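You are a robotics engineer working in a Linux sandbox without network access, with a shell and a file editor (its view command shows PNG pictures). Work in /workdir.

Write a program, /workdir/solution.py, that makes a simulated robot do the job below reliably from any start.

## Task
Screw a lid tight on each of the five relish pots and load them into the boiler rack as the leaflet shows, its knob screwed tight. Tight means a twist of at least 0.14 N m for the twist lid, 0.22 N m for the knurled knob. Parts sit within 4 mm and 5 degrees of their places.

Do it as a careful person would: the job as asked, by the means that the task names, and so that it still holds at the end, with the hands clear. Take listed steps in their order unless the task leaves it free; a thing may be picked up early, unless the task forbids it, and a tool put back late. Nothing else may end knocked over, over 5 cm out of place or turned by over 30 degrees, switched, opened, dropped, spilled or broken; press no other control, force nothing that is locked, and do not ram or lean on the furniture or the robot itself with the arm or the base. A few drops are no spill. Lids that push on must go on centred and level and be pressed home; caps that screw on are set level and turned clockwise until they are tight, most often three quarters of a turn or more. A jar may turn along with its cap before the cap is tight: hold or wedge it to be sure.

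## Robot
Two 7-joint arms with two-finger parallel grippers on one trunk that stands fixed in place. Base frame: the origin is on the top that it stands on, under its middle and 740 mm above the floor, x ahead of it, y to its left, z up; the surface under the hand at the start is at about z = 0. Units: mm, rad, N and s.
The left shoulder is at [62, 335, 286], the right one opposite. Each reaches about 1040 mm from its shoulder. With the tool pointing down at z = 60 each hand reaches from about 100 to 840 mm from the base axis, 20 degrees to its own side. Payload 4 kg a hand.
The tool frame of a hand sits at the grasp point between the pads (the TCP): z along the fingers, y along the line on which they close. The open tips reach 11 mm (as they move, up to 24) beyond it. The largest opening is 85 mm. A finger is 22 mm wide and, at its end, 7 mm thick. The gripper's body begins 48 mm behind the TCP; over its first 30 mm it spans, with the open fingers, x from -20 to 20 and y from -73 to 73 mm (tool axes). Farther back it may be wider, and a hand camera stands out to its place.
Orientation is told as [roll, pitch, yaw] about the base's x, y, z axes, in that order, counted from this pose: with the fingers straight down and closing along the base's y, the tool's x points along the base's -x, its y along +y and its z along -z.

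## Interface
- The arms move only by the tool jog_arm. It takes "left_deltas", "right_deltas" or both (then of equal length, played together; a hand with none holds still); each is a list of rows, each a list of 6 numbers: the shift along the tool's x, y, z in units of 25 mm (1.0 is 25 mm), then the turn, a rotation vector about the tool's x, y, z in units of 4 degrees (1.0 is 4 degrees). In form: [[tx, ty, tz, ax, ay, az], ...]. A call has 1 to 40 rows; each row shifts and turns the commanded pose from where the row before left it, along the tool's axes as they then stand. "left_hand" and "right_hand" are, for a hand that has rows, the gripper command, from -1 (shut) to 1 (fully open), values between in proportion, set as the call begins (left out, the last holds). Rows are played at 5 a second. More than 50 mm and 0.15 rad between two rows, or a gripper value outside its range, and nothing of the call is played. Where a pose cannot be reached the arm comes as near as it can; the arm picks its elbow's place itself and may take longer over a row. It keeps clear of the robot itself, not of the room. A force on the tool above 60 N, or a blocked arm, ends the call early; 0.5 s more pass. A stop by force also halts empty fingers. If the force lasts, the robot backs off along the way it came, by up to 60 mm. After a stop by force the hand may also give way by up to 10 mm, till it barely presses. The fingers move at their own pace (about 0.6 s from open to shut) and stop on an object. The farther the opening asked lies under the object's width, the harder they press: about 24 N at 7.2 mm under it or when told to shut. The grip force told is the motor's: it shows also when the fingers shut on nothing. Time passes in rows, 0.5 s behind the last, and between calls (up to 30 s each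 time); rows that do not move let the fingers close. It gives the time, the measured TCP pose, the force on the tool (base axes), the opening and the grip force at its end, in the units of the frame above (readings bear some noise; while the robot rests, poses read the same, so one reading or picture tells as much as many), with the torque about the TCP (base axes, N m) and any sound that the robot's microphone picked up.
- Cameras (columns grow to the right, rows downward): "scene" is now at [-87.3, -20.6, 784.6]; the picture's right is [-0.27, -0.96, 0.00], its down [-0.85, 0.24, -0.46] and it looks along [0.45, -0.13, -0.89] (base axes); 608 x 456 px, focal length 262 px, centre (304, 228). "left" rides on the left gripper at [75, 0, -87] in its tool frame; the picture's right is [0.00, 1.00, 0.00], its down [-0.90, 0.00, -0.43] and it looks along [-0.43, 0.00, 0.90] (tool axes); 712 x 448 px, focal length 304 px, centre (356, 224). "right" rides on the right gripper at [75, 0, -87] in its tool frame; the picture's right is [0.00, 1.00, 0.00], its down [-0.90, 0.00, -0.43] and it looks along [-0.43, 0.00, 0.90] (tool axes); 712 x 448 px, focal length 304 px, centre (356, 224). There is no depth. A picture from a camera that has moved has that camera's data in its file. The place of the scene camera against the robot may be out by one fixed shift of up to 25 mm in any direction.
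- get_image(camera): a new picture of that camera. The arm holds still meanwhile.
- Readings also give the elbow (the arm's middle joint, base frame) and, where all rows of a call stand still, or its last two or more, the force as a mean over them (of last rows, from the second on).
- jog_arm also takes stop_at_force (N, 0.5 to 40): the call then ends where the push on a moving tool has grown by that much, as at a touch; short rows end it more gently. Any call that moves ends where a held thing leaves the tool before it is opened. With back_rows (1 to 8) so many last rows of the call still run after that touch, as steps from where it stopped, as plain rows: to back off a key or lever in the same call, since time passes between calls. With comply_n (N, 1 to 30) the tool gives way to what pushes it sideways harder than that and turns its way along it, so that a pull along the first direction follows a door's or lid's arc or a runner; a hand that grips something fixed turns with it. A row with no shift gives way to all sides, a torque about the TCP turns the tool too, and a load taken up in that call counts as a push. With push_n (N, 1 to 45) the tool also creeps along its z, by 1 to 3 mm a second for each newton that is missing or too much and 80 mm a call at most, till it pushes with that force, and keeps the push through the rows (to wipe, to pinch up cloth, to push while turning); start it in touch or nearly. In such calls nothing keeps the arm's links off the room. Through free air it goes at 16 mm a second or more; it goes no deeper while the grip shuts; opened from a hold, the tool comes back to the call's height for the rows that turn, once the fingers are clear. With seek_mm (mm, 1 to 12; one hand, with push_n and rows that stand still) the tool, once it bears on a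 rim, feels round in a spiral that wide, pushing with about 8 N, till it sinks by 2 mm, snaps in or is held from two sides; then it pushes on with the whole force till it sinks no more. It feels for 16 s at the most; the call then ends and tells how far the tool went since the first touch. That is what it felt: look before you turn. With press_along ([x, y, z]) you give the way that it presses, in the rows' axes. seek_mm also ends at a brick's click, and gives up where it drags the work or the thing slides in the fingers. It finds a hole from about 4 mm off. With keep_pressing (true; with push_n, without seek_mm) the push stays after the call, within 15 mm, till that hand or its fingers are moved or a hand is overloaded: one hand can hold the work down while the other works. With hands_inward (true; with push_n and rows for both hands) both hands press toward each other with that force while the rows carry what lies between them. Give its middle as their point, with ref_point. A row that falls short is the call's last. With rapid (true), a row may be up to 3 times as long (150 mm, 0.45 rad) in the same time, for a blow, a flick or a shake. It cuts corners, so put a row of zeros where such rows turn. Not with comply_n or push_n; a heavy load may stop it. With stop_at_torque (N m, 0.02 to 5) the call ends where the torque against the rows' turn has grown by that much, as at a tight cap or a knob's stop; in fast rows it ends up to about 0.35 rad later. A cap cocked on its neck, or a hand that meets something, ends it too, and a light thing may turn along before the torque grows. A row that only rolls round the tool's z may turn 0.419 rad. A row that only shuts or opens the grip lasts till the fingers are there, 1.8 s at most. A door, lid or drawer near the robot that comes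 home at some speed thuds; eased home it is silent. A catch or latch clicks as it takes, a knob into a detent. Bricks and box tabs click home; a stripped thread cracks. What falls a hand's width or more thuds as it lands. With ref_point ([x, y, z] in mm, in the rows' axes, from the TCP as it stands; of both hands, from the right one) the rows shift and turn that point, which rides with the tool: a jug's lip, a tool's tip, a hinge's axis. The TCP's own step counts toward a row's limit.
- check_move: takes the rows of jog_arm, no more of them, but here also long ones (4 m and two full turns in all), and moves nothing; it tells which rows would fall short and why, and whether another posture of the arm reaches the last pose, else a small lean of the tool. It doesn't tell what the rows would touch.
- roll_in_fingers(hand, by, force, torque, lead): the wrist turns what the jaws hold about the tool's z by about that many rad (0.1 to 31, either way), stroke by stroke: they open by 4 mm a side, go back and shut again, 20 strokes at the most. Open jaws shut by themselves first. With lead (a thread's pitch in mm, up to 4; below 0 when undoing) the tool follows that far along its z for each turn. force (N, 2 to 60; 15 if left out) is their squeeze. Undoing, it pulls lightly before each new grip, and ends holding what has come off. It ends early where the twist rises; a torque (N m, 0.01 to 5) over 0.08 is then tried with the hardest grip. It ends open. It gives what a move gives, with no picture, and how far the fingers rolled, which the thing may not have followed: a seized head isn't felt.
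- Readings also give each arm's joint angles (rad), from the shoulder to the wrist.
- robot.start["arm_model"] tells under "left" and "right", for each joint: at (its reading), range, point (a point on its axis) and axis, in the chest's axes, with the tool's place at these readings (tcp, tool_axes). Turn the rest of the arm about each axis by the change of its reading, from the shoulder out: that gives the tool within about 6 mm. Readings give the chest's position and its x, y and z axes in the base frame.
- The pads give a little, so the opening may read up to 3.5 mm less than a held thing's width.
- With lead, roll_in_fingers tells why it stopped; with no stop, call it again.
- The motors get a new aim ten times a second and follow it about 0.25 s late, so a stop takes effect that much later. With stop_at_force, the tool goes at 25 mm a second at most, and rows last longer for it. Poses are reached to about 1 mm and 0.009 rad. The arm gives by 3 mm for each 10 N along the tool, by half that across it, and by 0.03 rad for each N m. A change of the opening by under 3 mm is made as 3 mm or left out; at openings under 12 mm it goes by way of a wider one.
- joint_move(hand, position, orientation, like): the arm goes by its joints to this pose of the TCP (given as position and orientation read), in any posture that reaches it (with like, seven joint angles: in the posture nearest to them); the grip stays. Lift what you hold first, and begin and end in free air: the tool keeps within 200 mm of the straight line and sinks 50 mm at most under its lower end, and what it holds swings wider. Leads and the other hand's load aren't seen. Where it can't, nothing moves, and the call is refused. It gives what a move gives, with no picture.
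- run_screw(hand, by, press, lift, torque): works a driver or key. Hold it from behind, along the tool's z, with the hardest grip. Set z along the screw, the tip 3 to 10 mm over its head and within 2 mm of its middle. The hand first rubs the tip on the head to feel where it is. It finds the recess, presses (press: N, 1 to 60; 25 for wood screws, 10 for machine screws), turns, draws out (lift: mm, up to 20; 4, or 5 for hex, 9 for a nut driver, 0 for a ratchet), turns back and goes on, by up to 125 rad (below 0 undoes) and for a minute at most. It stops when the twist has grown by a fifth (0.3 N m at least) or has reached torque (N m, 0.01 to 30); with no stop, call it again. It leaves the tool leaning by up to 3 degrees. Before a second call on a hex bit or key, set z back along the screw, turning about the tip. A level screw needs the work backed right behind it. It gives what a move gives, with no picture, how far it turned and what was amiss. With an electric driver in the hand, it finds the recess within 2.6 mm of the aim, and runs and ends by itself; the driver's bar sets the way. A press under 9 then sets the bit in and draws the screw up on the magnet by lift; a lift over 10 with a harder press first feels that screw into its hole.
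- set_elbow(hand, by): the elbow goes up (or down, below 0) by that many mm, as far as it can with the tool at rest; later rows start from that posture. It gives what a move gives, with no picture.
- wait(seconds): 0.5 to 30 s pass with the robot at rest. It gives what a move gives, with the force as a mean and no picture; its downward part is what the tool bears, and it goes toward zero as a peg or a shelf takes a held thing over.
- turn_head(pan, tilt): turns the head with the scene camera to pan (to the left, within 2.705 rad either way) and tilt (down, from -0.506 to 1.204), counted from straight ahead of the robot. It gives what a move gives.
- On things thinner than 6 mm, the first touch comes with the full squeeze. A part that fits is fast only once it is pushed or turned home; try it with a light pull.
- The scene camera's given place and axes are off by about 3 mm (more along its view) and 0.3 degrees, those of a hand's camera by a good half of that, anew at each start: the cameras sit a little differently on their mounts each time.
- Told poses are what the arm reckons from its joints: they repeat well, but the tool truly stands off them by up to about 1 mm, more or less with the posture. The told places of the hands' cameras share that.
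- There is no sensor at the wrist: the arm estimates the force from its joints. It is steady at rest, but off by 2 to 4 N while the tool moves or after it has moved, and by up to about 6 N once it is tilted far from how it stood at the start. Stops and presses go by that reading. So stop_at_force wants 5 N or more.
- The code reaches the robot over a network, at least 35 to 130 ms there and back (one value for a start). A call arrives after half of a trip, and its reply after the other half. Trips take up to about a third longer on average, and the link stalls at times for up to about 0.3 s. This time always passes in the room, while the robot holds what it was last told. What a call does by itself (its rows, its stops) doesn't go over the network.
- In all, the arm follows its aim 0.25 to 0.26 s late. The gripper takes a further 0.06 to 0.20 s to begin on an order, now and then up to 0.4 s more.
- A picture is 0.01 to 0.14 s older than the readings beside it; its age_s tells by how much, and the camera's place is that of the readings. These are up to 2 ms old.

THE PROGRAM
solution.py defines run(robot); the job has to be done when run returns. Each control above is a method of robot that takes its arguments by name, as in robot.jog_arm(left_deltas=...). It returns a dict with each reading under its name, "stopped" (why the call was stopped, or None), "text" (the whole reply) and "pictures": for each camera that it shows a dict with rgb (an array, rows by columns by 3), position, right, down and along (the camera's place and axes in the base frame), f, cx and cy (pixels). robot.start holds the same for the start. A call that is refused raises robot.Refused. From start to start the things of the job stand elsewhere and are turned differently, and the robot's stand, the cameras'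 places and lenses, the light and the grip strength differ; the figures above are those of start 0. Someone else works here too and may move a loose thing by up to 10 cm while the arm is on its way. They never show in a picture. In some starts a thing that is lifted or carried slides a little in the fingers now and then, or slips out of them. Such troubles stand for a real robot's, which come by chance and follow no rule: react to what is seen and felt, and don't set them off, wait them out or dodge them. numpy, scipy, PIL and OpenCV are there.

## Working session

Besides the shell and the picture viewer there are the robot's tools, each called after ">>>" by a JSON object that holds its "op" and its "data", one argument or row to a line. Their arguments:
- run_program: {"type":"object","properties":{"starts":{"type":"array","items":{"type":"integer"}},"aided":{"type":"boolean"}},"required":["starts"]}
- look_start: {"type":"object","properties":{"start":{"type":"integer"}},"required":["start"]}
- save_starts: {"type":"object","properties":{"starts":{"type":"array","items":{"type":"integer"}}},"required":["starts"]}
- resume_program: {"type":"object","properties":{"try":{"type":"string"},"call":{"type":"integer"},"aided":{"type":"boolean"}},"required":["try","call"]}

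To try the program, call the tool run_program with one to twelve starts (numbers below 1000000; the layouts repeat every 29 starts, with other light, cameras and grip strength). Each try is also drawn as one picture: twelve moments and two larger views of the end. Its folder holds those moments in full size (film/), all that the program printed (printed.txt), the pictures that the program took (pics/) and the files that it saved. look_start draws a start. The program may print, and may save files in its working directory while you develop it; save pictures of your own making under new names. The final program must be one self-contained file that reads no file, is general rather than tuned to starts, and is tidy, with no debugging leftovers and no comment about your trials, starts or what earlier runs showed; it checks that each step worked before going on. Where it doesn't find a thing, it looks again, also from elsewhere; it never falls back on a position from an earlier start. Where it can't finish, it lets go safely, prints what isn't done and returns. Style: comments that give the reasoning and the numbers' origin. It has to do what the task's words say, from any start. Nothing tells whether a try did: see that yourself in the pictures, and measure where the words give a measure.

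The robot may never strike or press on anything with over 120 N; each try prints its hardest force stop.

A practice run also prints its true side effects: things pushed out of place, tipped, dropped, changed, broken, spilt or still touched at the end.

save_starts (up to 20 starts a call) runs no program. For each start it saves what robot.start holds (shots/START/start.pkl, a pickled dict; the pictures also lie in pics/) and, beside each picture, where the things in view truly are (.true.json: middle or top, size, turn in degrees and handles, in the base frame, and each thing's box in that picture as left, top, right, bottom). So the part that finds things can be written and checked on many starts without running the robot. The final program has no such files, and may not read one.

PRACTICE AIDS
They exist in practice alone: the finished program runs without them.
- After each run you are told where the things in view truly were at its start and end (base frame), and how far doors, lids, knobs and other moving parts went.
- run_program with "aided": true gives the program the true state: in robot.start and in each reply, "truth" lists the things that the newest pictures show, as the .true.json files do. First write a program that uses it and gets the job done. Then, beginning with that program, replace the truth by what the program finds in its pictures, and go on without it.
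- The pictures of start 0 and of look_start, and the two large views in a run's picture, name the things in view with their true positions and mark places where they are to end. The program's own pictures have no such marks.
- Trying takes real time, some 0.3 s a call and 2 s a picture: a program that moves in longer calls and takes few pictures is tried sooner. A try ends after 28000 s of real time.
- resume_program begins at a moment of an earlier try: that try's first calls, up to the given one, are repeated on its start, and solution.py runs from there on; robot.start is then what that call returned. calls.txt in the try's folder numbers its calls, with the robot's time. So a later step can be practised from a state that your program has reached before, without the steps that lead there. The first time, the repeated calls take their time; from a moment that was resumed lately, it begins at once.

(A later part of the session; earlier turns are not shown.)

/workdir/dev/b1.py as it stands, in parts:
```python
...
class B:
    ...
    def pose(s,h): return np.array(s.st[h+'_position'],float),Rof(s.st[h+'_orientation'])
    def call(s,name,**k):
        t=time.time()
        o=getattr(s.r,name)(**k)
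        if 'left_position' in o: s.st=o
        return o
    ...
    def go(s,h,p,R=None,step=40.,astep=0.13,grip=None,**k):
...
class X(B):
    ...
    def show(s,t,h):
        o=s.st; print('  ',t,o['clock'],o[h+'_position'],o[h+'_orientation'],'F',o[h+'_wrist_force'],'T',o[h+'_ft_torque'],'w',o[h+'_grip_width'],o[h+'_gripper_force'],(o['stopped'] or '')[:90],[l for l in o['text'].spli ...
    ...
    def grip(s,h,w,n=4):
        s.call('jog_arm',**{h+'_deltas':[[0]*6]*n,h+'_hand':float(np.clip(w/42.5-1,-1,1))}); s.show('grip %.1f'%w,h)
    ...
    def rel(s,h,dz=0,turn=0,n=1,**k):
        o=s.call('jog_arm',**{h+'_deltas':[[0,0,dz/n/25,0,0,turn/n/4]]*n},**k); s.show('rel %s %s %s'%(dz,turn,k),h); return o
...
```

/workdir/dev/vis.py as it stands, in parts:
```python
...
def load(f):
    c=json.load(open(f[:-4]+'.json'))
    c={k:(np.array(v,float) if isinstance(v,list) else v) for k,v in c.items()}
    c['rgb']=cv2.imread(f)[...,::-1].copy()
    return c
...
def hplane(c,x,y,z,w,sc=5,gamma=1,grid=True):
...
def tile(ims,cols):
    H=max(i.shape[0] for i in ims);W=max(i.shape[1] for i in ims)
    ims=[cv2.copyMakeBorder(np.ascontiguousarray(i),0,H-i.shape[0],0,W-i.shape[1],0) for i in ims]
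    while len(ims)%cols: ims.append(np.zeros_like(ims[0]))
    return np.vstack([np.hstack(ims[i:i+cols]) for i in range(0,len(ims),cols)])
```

View /workdir/v/a.png

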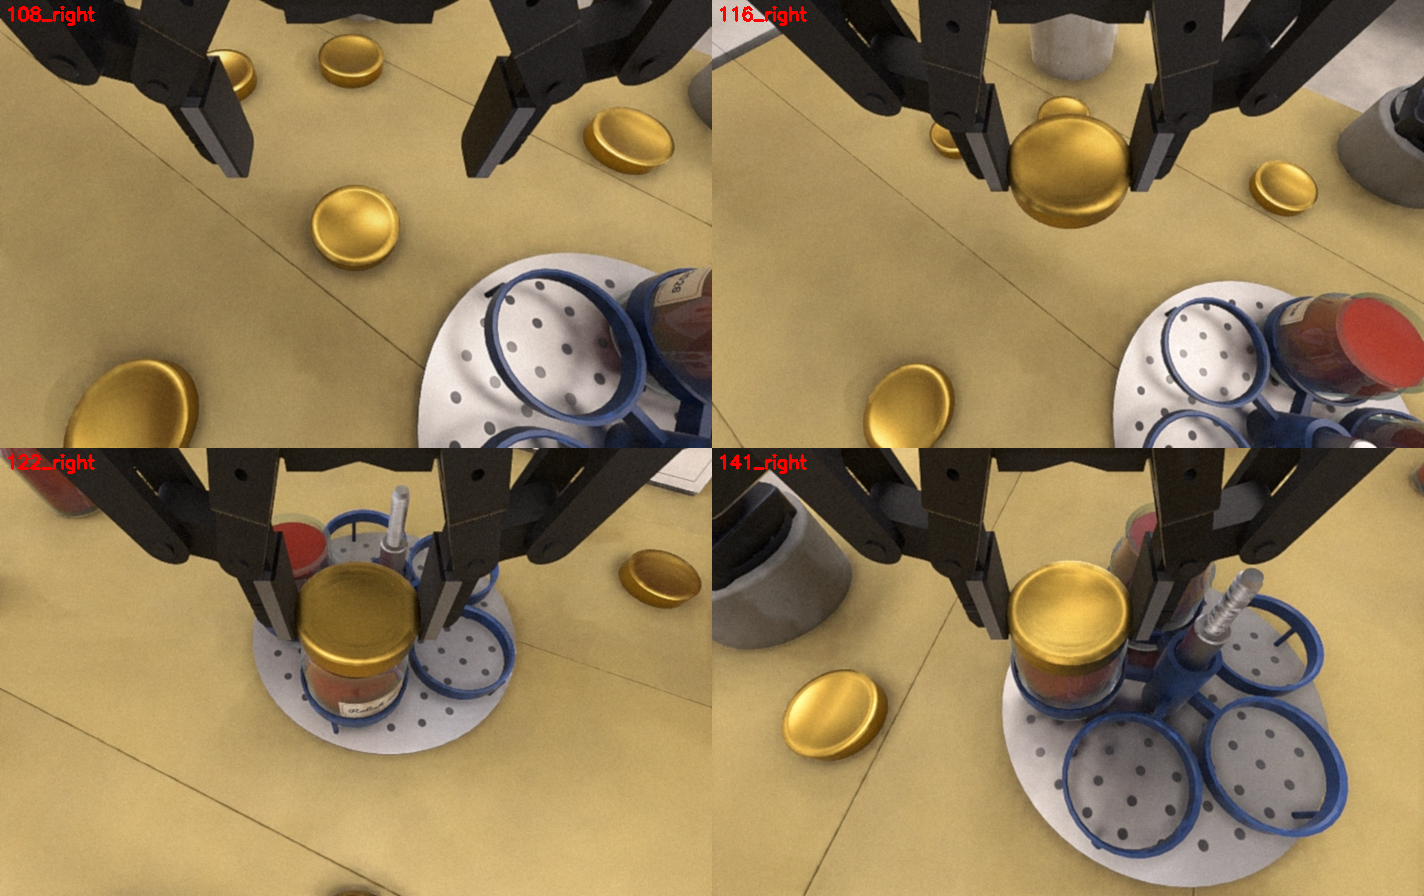

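```bash
cd /workdir && tail -3 runs/009_start27/calls.txt; cat dev/b1.py > solution.py; cat >> solution.py <<'E'
def run(robot):
    b=X(robot); h='right'
    pot=np.array([219.,-20])
    def near(c=pot,rad=20):
        T={t['name']:t for t in b.st['truth'] if np.hypot(*(np.array(t['centre'][:2])-c))<rad}
        l,p=T['twist lid'],T['relish pot']
        print('      lid',l['centre'],l['yaw'],l['tilt'],'pot',p['centre'],p['yaw'],'rel',(l['yaw']-p['yaw']+180)%360-180)
    def w(): b.call('wait',seconds=0.5); b.show('wait',h)
    robot.get_image(camera='right')
    w();near()
    b.grip(h,60); w(); near()
    p0,R_0=b.pose(h)
    for N in (10,15,20,25,30,40):
        print('PUSH',N)
        b.rel(h,turn=-30,n=3)
        b.go(h,[219.6,-19.2,85.3])
        b.rel(h,turn=-8,n=2)
        b.rel(h,turn=8,n=3)
        b.grip(h,0,5)
        b.rel(h,n=8,push_n=N)
        for k in range(2):
            b.rel(h,turn=15,n=5,push_n=N); near()
        w();near()
        b.grip(h,60); near()
    robot.get_image(camera=h)
    b.rel(h,dz=-60,n=3)
    for k in range(8): b.rel(h,turn=-15,n=3)
    for k in range(8): b.rel(h,turn=15,n=5)
E
```

```text
113 162.1 s jog_arm
114 163.5 s jog_arm
115 163.6 s get_image
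```

>>> {"op": "resume_program", "data": {
  "try": "runs/009_start27",
  "call": 114,
  "aided": true
}}

```text
start 27: the program ran to its end; ended at 284 s after 82 calls; force stops 0; side effects: none; picture: runs/010_start27/film.png
truly, at the start (base frame, mm): boiler rack middle [275.0, -17.0, 52.0], turned -97.0 degrees; ring divider middle [444.0, -432.0, 26.0], turned 129.0 degrees; relish pot middle [382.0, 208.0, 34.0], turned -89.0 degrees; relish pot middle [263.0, 148.0, 34.0], turned -80.0 degrees; relish pot middle [160.0, 308.0, 34.0], turned 108.0 degrees; relish pot middle [294.0, 292.0, 34.0], turned 100.0 degrees; relish pot middle [495.0, 245.0, 34.0], turned -122.0 degrees; clamp disc middle [464.0, 392.0, 9.0], turned 25.0 degrees; twist lid middle [225.0, -339.0, 6.0], turned 179.0 degrees; twist lid middle [149.0, -273.0, 6.0], turned -85.0 degrees; twist lid middle [263.0, -180.0, 6.0], turned -108.0 degrees; twist lid middle [400.0, -199.0, 6.0], turned -76.0 degrees; twist lid middle [96.0, -73.0, 6.0], turned -108.0 degrees; knurled knob middle [431.0, -108.0, 17.0], turned 166.0 degrees; leaflet middle [638.0, -30.0, 133.0], turned -94.0 degrees
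truly, at the end (base frame, mm): boiler rack middle [275.0, -17.0, 52.0], turned -98.0 degrees; ring divider middle [273.0, -11.0, 30.0], turned -166.0 degrees; relish pot middle [259.0, 38.0, 38.0], turned -145.0 degrees; relish pot middle [217.0, -13.0, 38.0], turned 71.0 degrees; relish pot middle [160.0, 308.0, 34.0], turned 108.0 degrees; relish pot middle [294.0, 292.0, 34.0], turned 100.0 degrees; relish pot middle [495.0, 245.0, 34.0], turned -122.0 degrees; clamp disc middle [464.0, 392.0, 9.0], turned 25.0 degrees; twist lid middle [225.0, -339.0, 6.0], turned 179.0 degrees; twist lid middle [149.0, -273.0, 6.0], turned -85.0 degrees; twist lid middle [217.0, -13.0, 69.0], turned -16.0 degrees; twist lid middle [400.0, -199.0, 6.0], turned -76.0 degrees; twist lid middle [96.0, -73.0, 6.0], turned -108.0 degrees; leaflet middle [638.0, -30.0, 133.0], turned -94.0 degrees
16.0 0 pot [217.0, -12.0, 38.0] 71.0 rel -87.0
   wait 257.2 [218.7, -14.9, 74.4] [-0.002, -0.002, 1.84] F [-3.1, 0.4, 36.9] T [0.16, -0.33, 0.79] w 51.7 40.9  []
      lid [217.0, -12.0, 69.0] -17.0 0 pot [217.0, -12.0, 38.0] 70.0 rel -87.0
   grip 60.0 259.5 [218.6, -15.3, 74.6] [-0.003, 0.0, 1.843] F [-2.1, -0.4, 0.6] T [0.15, -0.3, 0.01] w 60.7 0.1  []
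      lid [217.0, -13.0, 69.0] -16.0 0 pot [217.0, -13.0, 38.0] 71.0 rel -87.0
   rel -60 0 {} 261.1 [218.7, -19.7, 117.8] [-0.004, 0.0, 1.808] F [1.1, -1.0, 0.5] T [0.22, 0.17, 0.13] w 60.7 0.0  []
   rel 0 -15 {} 262.3 [218.4, -19.2, 118.1] [-0.002, 0.0, 2.07] F [0.5, -0.5, 0.2] T [0.12, 0.08, 0.19] w 60.7 0.0  []
   rel 0 -15 {} 263.6 [218.9, -19.2, 118.0] [0.0, 0.0, 2.33] F [-0.9, -0.3, 0.2] T [0.18, 0.03, 0.23] w 60.7 0.0  []
   rel 0 -15 {} 264.8 [218.4, -19.3, 117.7] [0.002, 0.002, 2.593] F [-0.3, -2.3, 1.6] T [0.41, 0.02, 0.2] w 60.7 0.0  []
   rel 0 -15 {} 266.0 [218.6, -19.2, 118.3] [0.002, 0.002, 2.858] F [-1.3, -1.1, 0.9] T [0.15, -0.13, 0.18] w 60.7 0.0  []
   rel 0 -15 {} 267.2 [218.8, -19.6, 117.9] [0.003, 0.002, 3.117] F [0.5, -1.8, -0.1] T [0.2, 0.12, 0.27] w 60.7 0.0  []
   rel 0 -15 {} 268.5 [218.6, -19.6, 117.5] [0.005, 0.002, -2.902] F [-0.5, -0.6, 1.3] T [0.27, -0.02, 0.3] w 60.7 0.0  []
   rel 0 -15 {} 269.7 [218.0, -18.9, 117.6] [0.003, -0.002, -2.639] F [-1.6, -0.3, 1.3] T [0.22, -0.19, 0.29] w 60.7 0.0  []
   rel 0 -15 {} 270.9 [218.4, -19.1, 117.9] [0.004, -0.001, -2.381] F [-1.6, 1.0, -0.5] T [-0.03, -0.1, 0.14] w 60.7 0.1  []
   rel 0 15 {} 272.6 [218.3, -19.3, 117.5] [0.002, -0.002, -2.644] F [0.9, -0.6, -1.3] T [0.12, 0.01, 0.22] w 60.7 0.0  []
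   rel 0 15 {} 274.2 [218.4, -19.2, 117.8] [0.002, -0.003, -2.903] F [0.1, 0.1, -0.8] T [0.06, 0.13, 0.15] w 60.7 0.1  []
   rel 0 15 {} 276.0 [218.5, -19.1, 118.0] [0.0, -0.004, 3.113] F [-0.9, -1.1, 0.0] T [0.18, -0.04, 0.24] w 60.7 0.2  []
   rel 0 15 {} 277.6 [218.3, -19.7, 118.1] [0.0, -0.004, 2.855] F [-1.5, -0.9, 0.0] T [0.24, -0.21, 0.13] w 60.7 0.0  []
   rel 0 15 {} 279.2 [218.1, -19.1, 118.2] [0.002, 0.0, 2.594] F [-1.2, -1.1, -0.5] T [0.25, 0.08, 0.1] w 60.7 0.1  []
   rel 0 15 {} 281.0 [218.0, -19.6, 118.3] [0.0, -0.001, 2.334] F [-0.3, -0.2, -0.3] T [0.11, -0.05, 0.05] w 60.7 0.0  []
   rel 0 15 {} 282.7 [218.4, -19.6, 118.0] [0.002, 0.004, 2.07] F [0.0, -0.3, 0.1] T [0.17, 0.06, 0.29] w 60.7 0.0  []
   rel 0 15 {} 284.3 [218.6, -19.6, 118.6] [0.002, 0.002, 1.808] F [0.9, -2.2, -0.1] T [0.37, 0.23, 0.22] w 60.7 0.1  []
```

```bash
cd /workdir; D=$(ls -d runs/* | tail -1); echo $D; cat $D/printed.txt | grep -v "^go" | sed -e 's/\[\]$//' | cut -c1-200
```

```text
runs/010_start27
   wait 164.4 [220.0, -18.8, 84.6] [-0.003, -0.002, 1.815] F [0.1, -0.7, 10.5] T [-0.06, -0.07, 0.23] w 51.7 41.8  
      lid [219.0, -19.0, 69.0] 138.0 0 pot [219.0, -19.0, 38.0] -140.0 rel -82.0
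   grip 60.0 166.9 [219.9, -19.1, 84.6] [-0.003, 0.0, 1.814] F [0.4, -1.0, 1.5] T [0.09, -0.01, 0.17] w 60.7 0.0  
   wait 168.0 [219.9, -19.1, 84.6] [-0.003, 0.0, 1.814] F [0.4, -1.0, 1.5] T [0.1, -0.02, 0.17] w 60.7 0.0  
      lid [219.0, -19.0, 69.0] 138.0 0 pot [219.0, -19.0, 38.0] -140.0 rel -82.0
PUSH 10
   rel 0 -30 {} 169.3 [219.2, -20.1, 81.0] [-0.002, 0.002, 2.337] F [0.5, -1.8, 1.1] T [0.4, 0.1, 0.31] w 60.7 0.1  
   rel 0 -8 {} 171.3 [219.8, -19.3, 84.9] [0.0, 0.002, 2.469] F [-0.2, -0.2, 0.3] T [0.22, 0.08, 0.17] w 60.7 0.0  
   rel 0 8 {} 172.5 [220.0, -19.4, 85.3] [-0.002, 0.002, 2.335] F [0.3, -1.5, 0.0] T [0.38, 0.25, 0.12] w 60.7 0.2  
   grip 0.0 174.3 [220.1, -19.4, 85.2] [-0.002, 0.002, 2.337] F [0.2, -1.6, 0.2] T [0.38, 0.24, 0.13] w 52.4 41.6  
   rel 0 0 {'push_n': 10} 176.6 [220.2, -19.2, 85.1] [-0.002, 0.002, 2.337] F [-0.4, -3.1, 7.8] T [0.31, 0.27, 0.12] w 52.4 42.0  
   rel 0 15 {'push_n': 10} 178.2 [220.4, -17.4, 85.2] [0.0, 0.0, 2.08] F [-2.4, -1.6, 9.6] T [0.3, -0.19, 0.28] w 52.4 41.8  
      lid [219.0, -17.0, 69.0] 124.0 0 pot [219.0, -17.0, 38.0] -155.0 rel -81.0
   rel 0 15 {'push_n': 10} 179.8 [220.1, -17.6, 85.1] [-0.002, 0.0, 1.82] F [-1.5, -1.5, 11.5] T [0.07, -0.05, 0.21] w 52.4 41.7  
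      lid [219.0, -18.0, 69.0] 109.0 0 pot [219.0, -18.0, 38.0] -169.0 rel -82.0
   wait 181.0 [220.2, -17.6, 85.1] [-0.002, -0.002, 1.815] F [-1.9, -0.8, 9.4] T [-0.05, -0.14, 0.16] w 52.4 40.9  
      lid [219.0, -18.0, 69.0] 109.0 0 pot [219.0, -18.0, 38.0] -169.0 rel -82.0
   grip 60.0 183.1 [220.1, -17.7, 85.1] [-0.004, -0.002, 1.815] F [-0.6, -0.4, -0.7] T [0.02, -0.13, 0.06] w 60.1 0.1  
      lid [219.0, -18.0, 69.0] 109.0 0 pot [219.0, -18.0, 38.0] -170.0 rel -81.0
PUSH 15
   rel 0 -30 {} 184.3 [219.7, -19.9, 80.3] [-0.002, 0.002, 2.335] F [-0.3, -1.4, -0.1] T [0.17, -0.06, 0.12] w 60.1 0.0  
   rel 0 -8 {} 186.2 [220.0, -18.4, 85.9] [0.002, 0.007, 2.472] F [0.9, -0.4, -1.1] T [0.17, 0.19, 0.09] w 60.1 0.0  
   rel 0 8 {} 187.4 [219.9, -18.3, 85.8] [0.002, 0.005, 2.337] F [0.0, -0.6, 1.5] T [0.19, 0.01, 0.19] w 60.1 0.0  
   grip 0.0 189.3 [220.0, -17.8, 86.1] [0.002, 0.005, 2.333] F [0.3, -0.6, 1.9] T [0.21, -0.35, 0.13] w 52.4 41.3  
   rel 0 0 {'push_n': 15} 191.5 [220.4, -17.7, 85.9] [0.004, 0.0, 2.332] F [-1.0, -0.5, 13.9] T [-0.03, -0.05, 0.12] w 52.4 41.8  
   rel 0 15 {'push_n': 15} 193.1 [219.7, -17.2, 85.5] [0.002, -0.004, 2.081] F [-1.2, -0.6, 13.3] T [-0.04, -0.02, 0.39] w 52.4 42.1  
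      lid [218.0, -17.0, 69.0] 95.0 0 pot [218.0, -17.0, 38.0] -178.0 rel -87.0
   rel 0 15 {'push_n': 15} 194.8 [219.4, -16.0, 85.4] [0.0, -0.002, 1.824] F [-0.8, -0.4, 16.7] T [0.1, -0.03, 0.45] w 52.4 41.8  
      lid [218.0, -16.0, 69.0] 80.0 0 pot [218.0, -16.0, 38.0] 167.0 rel -87.0
   wait 195.9 [219.4, -16.0, 85.4] [0.0, -0.001, 1.819] F [-0.9, -0.3, 16.6] T [0.1, -0.04, 0.32] w 52.4 41.7  
      lid [219.0, -16.0, 69.0] 80.0 0 pot [219.0, -16.0, 38.0] 167.0 rel -87.0
   grip 60.0 198.0 [219.9, -15.5, 85.5] [0.002, -0.001, 1.819] F [-0.2, -0.3, 0.0] T [0.03, -0.02, 0.23] w 60.5 0.1  
      lid [218.0, -16.0, 69.0] 80.0 0 pot [218.0, -16.0, 38.0] 167.0 rel -87.0
PUSH 20
   rel 0 -30 {} 199.2 [219.4, -18.9, 78.7] [0.004, 0.002, 2.339] F [-0.4, -1.8, 0.9] T [0.22, 0.02, 0.2] w 60.5 0.0  
   rel 0 -8 {} 201.1 [219.4, -18.9, 85.2] [0.003, 0.002, 2.475] F [0.1, -0.3, 0.2] T [0.05, 0.13, 0.14] w 60.5 0.0  
   rel 0 8 {} 202.3 [219.7, -18.8, 85.5] [0.004, 0.002, 2.334] F [-1.5, -0.4, 0.0] T [0.04, -0.16, 0.14] w 60.5 0.1  
   grip 0.0 204.4 [220.3, -18.5, 85.7] [0.004, 0.002, 2.334] F [-0.7, -0.2, -1.0] T [0.09, -0.02, 0.12] w 51.9 41.6  
   rel 0 0 {'push_n': 20} 206.6 [220.6, -17.9, 84.9] [-0.002, -0.003, 2.335] F [-0.6, -3.1, 19.5] T [0.01, 0.13, 0.24] w 51.9 41.9  
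   rel 0 15 {'push_n': 20} 208.2 [220.6, -16.3, 83.9] [-0.003, -0.007, 2.084] F [-0.9, -0.5, 18.7] T [0.46, 0.18, 0.45] w 51.9 41.7  
      lid [218.0, -14.0, 69.0] 65.0 0 pot [218.0, -14.0, 38.0] 152.0 rel -87.0
   rel 0 15 {'push_n': 20} 209.9 [220.3, -16.1, 83.2] [-0.003, -0.009, 1.822] F [-1.5, -0.1, 22.6] T [0.08, 0.12, 0.58] w 51.9 41.8  
      lid [219.0, -13.0, 69.0] 51.0 0 pot [219.0, -13.0, 38.0] 138.0 rel -87.0
   wait 211.0 [220.3, -16.1, 83.1] [-0.004, -0.009, 1.815] F [-1.6, 0.0, 22.4] T [0.09, 0.12, 0.4] w 51.9 41.8  
      lid [219.0, -13.0, 69.0] 50.0 0 pot [219.0, -13.0, 38.0] 137.0 rel -87.0
   grip 60.0 213.5 [219.4, -17.0, 83.1] [-0.004, -0.009, 1.815] F [-0.6, -1.8, 0.5] T [0.27, 0.04, 0.3] w 60.7 0.1  
      lid [218.0, -15.0, 69.0] 50.0 0 pot [218.0, -15.0, 38.0] 137.0 rel -87.0
PUSH 25
   rel 0 -30 {} 214.8 [220.0, -18.4, 74.4] [0.002, 0.005, 2.339] F [-1.6, -1.1, -0.2] T [0.22, -0.14, 0.18] w 60.7 0.1  
   rel 0 -8 {} 216.6 [219.4, -19.5, 85.5] [0.002, 0.005, 2.475] F [0.2, -0.7, -0.4] T [0.07, 0.05, 0.18] w 60.7 0.0  
   rel 0 8 {} 217.9 [219.6, -19.6, 85.8] [0.002, 0.005, 2.334] F [-0.6, -1.4, 1.0] T [0.26, 0.0, 0.12] w 60.7 0.0  
   grip 0.0 219.9 [219.9, -19.1, 86.2] [-0.003, 0.004, 2.331] F [1.6, 0.1, 0.1] T [0.1, -0.15, 0.16] w 52.4 41.3  
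   rel 0 0 {'push_n': 25} 222.2 [220.8, -17.4, 79.9] [-0.009, -0.005, 2.325] F [-0.6, 0.1, 21.5] T [0.24, -0.09, 0.14] w 51.9 39.7  
   rel 0 15 {'push_n': 25} 223.8 [220.1, -17.4, 74.9] [0.0, -0.009, 2.082] F [-0.8, -2.6, 22.6] T [0.33, 0.05, 0.63] w 51.7 39.0  
      lid [217.0, -14.0, 69.0] 43.0 0 pot [217.0, -14.0, 38.0] 130.0 rel -87.0
   rel 0 15 {'push_n': 25} 225.5 [219.1, -15.6, 75.0] [0.003, 0.007, 1.852] F [-3.3, 3.3, 23.7] T [-0.58, 0.02, 1.24] w 51.7 40.0  
      lid [217.0, -12.0, 69.0] 30.0 1 pot [217.0, -13.0, 38.0] 117.0 rel -87.0
   wait 226.6 [219.1, -15.5, 75.0] [0.002, 0.005, 1.849] F [-3.9, 3.1, 24.4] T [-0.52, -0.12, 1.12] w 51.7 39.6  
      lid [217.0, -12.0, 69.0] 30.0 1 pot [217.0, -13.0, 38.0] 117.0 rel -87.0
   grip 60.0 228.7 [219.0, -15.8, 75.1] [0.0, 0.007, 1.852] F [0.5, 0.1, 0.8] T [0.0, 0.11, 0.29] w 60.5 0.0  
      lid [217.0, -13.0, 69.0] 30.0 0 pot [217.0, -13.0, 38.0] 117.0 rel -87.0
PUSH 30
   rel 0 -30 {} 229.9 [219.9, -20.1, 64.9] [0.002, 0.005, 2.332] F [0.2, -1.5, 2.5] T [0.19, 0.03, 0.15] w 60.5 0.0  
   rel 0 -8 {} 231.8 [219.4, -18.4, 85.4] [0.002, 0.005, 2.478] F [1.0, -1.1, 0.3] T [0.31, 0.13, 0.22] w 60.5 0.0  
   rel 0 8 {} 233.1 [218.8, -19.0, 85.3] [0.004, 0.005, 2.335] F [-0.8, 0.2, 0.3] T [0.09, 0.0, 0.24] w 60.5 0.1  
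   grip 0.0 234.9 [220.4, -18.3, 86.1] [-0.007, 0.002, 2.332] F [0.8, 1.8, 3.1] T [0.03, -0.17, 0.26] w 51.7 41.6  
   rel 0 0 {'push_n': 30} 237.1 [220.5, -16.9, 75.9] [-0.01, -0.005, 2.332] F [0.3, -1.5, 22.6] T [0.2, -0.01, 0.23] w 51.7 40.7  
   rel 0 15 {'push_n': 30} 238.8 [219.9, -17.2, 74.7] [-0.002, -0.011, 2.091] F [-0.1, -2.7, 30.1] T [0.04, 0.07, 0.73] w 51.7 40.9  
      lid [217.0, -14.0, 69.0] 20.0 0 pot [217.0, -14.0, 38.0] 107.0 rel -87.0
   rel 0 15 {'push_n': 30} 240.4 [219.0, -15.2, 74.7] [0.002, 0.003, 1.85] F [-1.6, -0.1, 30.2] T [-0.23, 0.27, 1.4] w 51.7 40.9  
      lid [217.0, -12.0, 69.0] 7.0 0 pot [217.0, -12.0, 38.0] 94.0 rel -87.0
   wait 241.6 [219.0, -15.0, 74.7] [0.0, 0.004, 1.843] F [-2.6, 0.0, 28.3] T [0.02, -0.3, 0.93] w 51.7 41.7  
      lid [217.0, -12.0, 69.0] 7.0 0 pot [217.0, -12.0, 38.0] 94.0 rel -87.0
   grip 60.0 243.6 [218.8, -15.4, 74.8] [-0.004, 0.007, 1.845] F [1.9, -0.9, -0.9] T [0.23, 0.36, 0.2] w 60.5 0.1  
      lid [217.0, -12.0, 69.0] 7.0 0 pot [217.0, -12.0, 38.0] 94.0 rel -87.0
PUSH 40
   rel 0 -30 {} 244.9 [220.0, -19.3, 63.3] [0.002, 0.004, 2.33] F [1.8, -2.1, 2.0] T [0.17, 0.16, -0.11] w 60.5 0.1  
   rel 0 -8 {} 247.5 [218.7, -19.2, 85.9] [0.001, 0.004, 2.468] F [0.5, 0.0, -0.2] T [0.32, -0.04, 0.16] w 60.7 0.8  
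   rel 0 8 {} 248.7 [218.0, -18.9, 85.1] [0.0, 0.001, 2.33] F [0.9, -1.3, 0.1] T [0.33, 0.11, 0.15] w 60.7 0.2  
   grip 0.0 250.6 [219.1, -18.8, 85.7] [-0.002, 0.002, 2.335] F [2.6, 0.0, -0.6] T [0.18, -0.08, 0.08] w 51.9 42.0  
   rel 0 0 {'push_n': 40} 252.8 [220.3, -15.6, 75.1] [-0.007, -0.009, 2.335] F [-0.1, -3.1, 40.7] T [0.04, 0.27, 0.17] w 51.7 39.8  
   rel 0 15 {'push_n': 40} 254.4 [219.8, -16.2, 74.3] [-0.005, -0.011, 2.091] F [0.1, -4.3, 41.7] T [-0.1, -0.04, 0.72] w 51.7 41.0  
      lid [218.0, -14.0, 68.0] -3.0 0 pot [218.0, -14.0, 38.0] 85.0 rel -88.0
   rel 0 15 {'push_n': 40} 256.1 [218.7, -15.1, 74.5] [-0.002, -0.002, 1.845] F [-2.2, 0.3, 37.7] T [-0.09, 0.01, 1.08] w 51.7 41.1  
      lid [217.0, -12.0, 69.0] -16.0 0 pot [217.0, -12.0, 38.0] 71.0 rel -87.0
   wait 257.2 [218.7, -14.9, 74.4] [-0.002, -0.002, 1.84] F [-3.1, 0.4, 36.9] T [0.16, -0.33, 0.79] w 51.7 40.9  
      lid [217.0, -12.0, 69.0] -17.0 0 pot [217.0, -12.0, 38.0] 70.0 rel -87.0
   grip 60.0 259.5 [218.6, -15.3, 74.6] [-0.003, 0.0, 1.843] F [-2.1, -0.4, 0.6] T [0.15, -0.3, 0.01] w 60.7 0.1  
      lid [217.0, -13.0, 69.0] -16.0 0 pot [217.0, -13.0, 38.0] 71.0 rel -87.0
   rel -60 0 {} 261.1 [218.7, -19.7, 117.8] [-0.004, 0.0, 1.808] F [1.1, -1.0, 0.5] T [0.22, 0.17, 0.13] w 60.7 0.0  
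   rel 0 -15 {} 262.3 [218.4, -19.2, 118.1] [-0.002, 0.0, 2.07] F [0.5, -0.5, 0.2] T [0.12, 0.08, 0.19] w 60.7 0.0  
   rel 0 -15 {} 263.6 [218.9, -19.2, 118.0] [0.0, 0.0, 2.33] F [-0.9, -0.3, 0.2] T [0.18, 0.03, 0.23] w 60.7 0.0  
   rel 0 -15 {} 264.8 [218.4, -19.3, 117.7] [0.002, 0.002, 2.593] F [-0.3, -2.3, 1.6] T [0.41, 0.02, 0.2] w 60.7 0.0  
   rel 0 -15 {} 266.0 [218.6, -19.2, 118.3] [0.002, 0.002, 2.858] F [-1.3, -1.1, 0.9] T [0.15, -0.13, 0.18] w 60.7 0.0  
   rel 0 -15 {} 267.2 [218.8, -19.6, 117.9] [0.003, 0.002, 3.117] F [0.5, -1.8, -0.1] T [0.2, 0.12, 0.27] w 60.7 0.0  
   rel 0 -15 {} 268.5 [218.6, -19.6, 117.5] [0.005, 0.002, -2.902] F [-0.5, -0.6, 1.3] T [0.27, -0.02, 0.3] w 60.7 0.0  
   rel 0 -15 {} 269.7 [218.0, -18.9, 117.6] [0.003, -0.002, -2.639] F [-1.6, -0.3, 1.3] T [0.22, -0.19, 0.29] w 60.7 0.0  
   rel 0 -15 {} 270.9 [218.4, -19.1, 117.9] [0.004, -0.001, -2.381] F [-1.6, 1.0, -0.5] T [-0.03, -0.1, 0.14] w 60.7 0.1  
   rel 0 15 {} 272.6 [218.3, -19.3, 117.5] [0.002, -0.002, -2.644] F [0.9, -0.6, -1.3] T [0.12, 0.01, 0.22] w 60.7 0.0  
   rel 0 15 {} 274.2 [218.4, -19.2, 117.8] [0.002, -0.003, -2.903] F [0.1, 0.1, -0.8] T [0.06, 0.13, 0.15] w 60.7 0.1  
   rel 0 15 {} 276.0 [218.5, -19.1, 118.0] [0.0, -0.004, 3.113] F [-0.9, -1.1, 0.0] T [0.18, -0.04, 0.24] w 60.7 0.2  
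   rel 0 15 {} 277.6 [218.3, -19.7, 118.1] [0.0, -0.004, 2.855] F [-1.5, -0.9, 0.0] T [0.24, -0.21, 0.13] w 60.7 0.0  
   rel 0 15 {} 279.2 [218.1, -19.1, 118.2] [0.002, 0.0, 2.594] F [-1.2, -1.1, -0.5] T [0.25, 0.08, 0.1] w 60.7 0.1  
   rel 0 15 {} 281.0 [218.0, -19.6, 118.3] [0.0, -0.001, 2.334] F [-0.3, -0.2, -0.3] T [0.11, -0.05, 0.05] w 60.7 0.0  
   rel 0 15 {} 282.7 [218.4, -19.6, 118.0] [0.002, 0.004, 2.07] F [0.0, -0.3, 0.1] T [0.17, 0.06, 0.29] w 60.7 0.0  
   rel 0 15 {} 284.3 [218.6, -19.6, 118.6] [0.002, 0.002, 1.808] F [0.9, -2.2, -0.1] T [0.37, 0.23, 0.22] w 60.7 0.1  
```

```bash
cd /workdir && python3 -c "
import sys; sys.path.insert(0,'dev')
from vis import *
c=load('runs/005_start0/pics/026_right.png')
a=hplane(c,322,-142,4,100,4,grid=False)
g=cv2.cvtColor(a,cv2.COLOR_BGR2GRAY).astype(np.float32)
d=cv2.GaussianBlur(g,(0,0),14)-cv2.GaussianBlur(g,(0,0),4)
n,l,st,ce=cv2.connectedComponentsWithStats((d>5).astype(np.uint8))
P=[(np.hypot(x/4-100,y/4-100),np.degrees(np.arctan2(100-x/4,100-y/4))%360) for (x,y),s in zip(ce[1:],st[1:]) if 60<s[4]<900]
for lo,hi in((20,37),(37,54),(54,70),(70,86)):
    q=[p for p in P if lo<p[0]<hi]; print(len(q),np.mean([p[0] for p in q]).round(1),sorted(int(p[1]) for p in q))
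c2=load('runs/005_start0/pics/038_right.png'); c3=cv2.imread('runs/004_start0/pics/019_left.png')[::-1,::-1]
cv2.imwrite('v/a.png',tile([a,cv2.resize(c3[205:385,335:515],None,fx=4.4,fy=4.4,interpolation=cv2.INTER_CUBIC)],2))
"
cat dev/b1.py > solution.py; cat >> solution.py <<'E'
def run(robot):
    o=robot.jog_arm(left_deltas=[[0]*6]*8,right_deltas=[[0]*6]*8,left_hand=-1,right_hand=-1)
    print('GRIP',o['left_gripper_force'],o['right_gripper_force'])
E
```

```text
10 29.9 [19, 52, 87, 122, 158, 197, 235, 273, 309, 344]
15 45.8 [18, 41, 64, 88, 111, 135, 160, 184, 210, 234, 259, 284, 308, 332, 355]
19 61.8 [1, 18, 36, 53, 70, 88, 106, 124, 160, 179, 197, 216, 234, 253, 271, 289, 307, 325, 343]
22 77.7 [4, 18, 32, 46, 60, 74, 88, 103, 161, 175, 190, 204, 219, 234, 249, 263, 278, 293, 307, 321, 336, 350]
```

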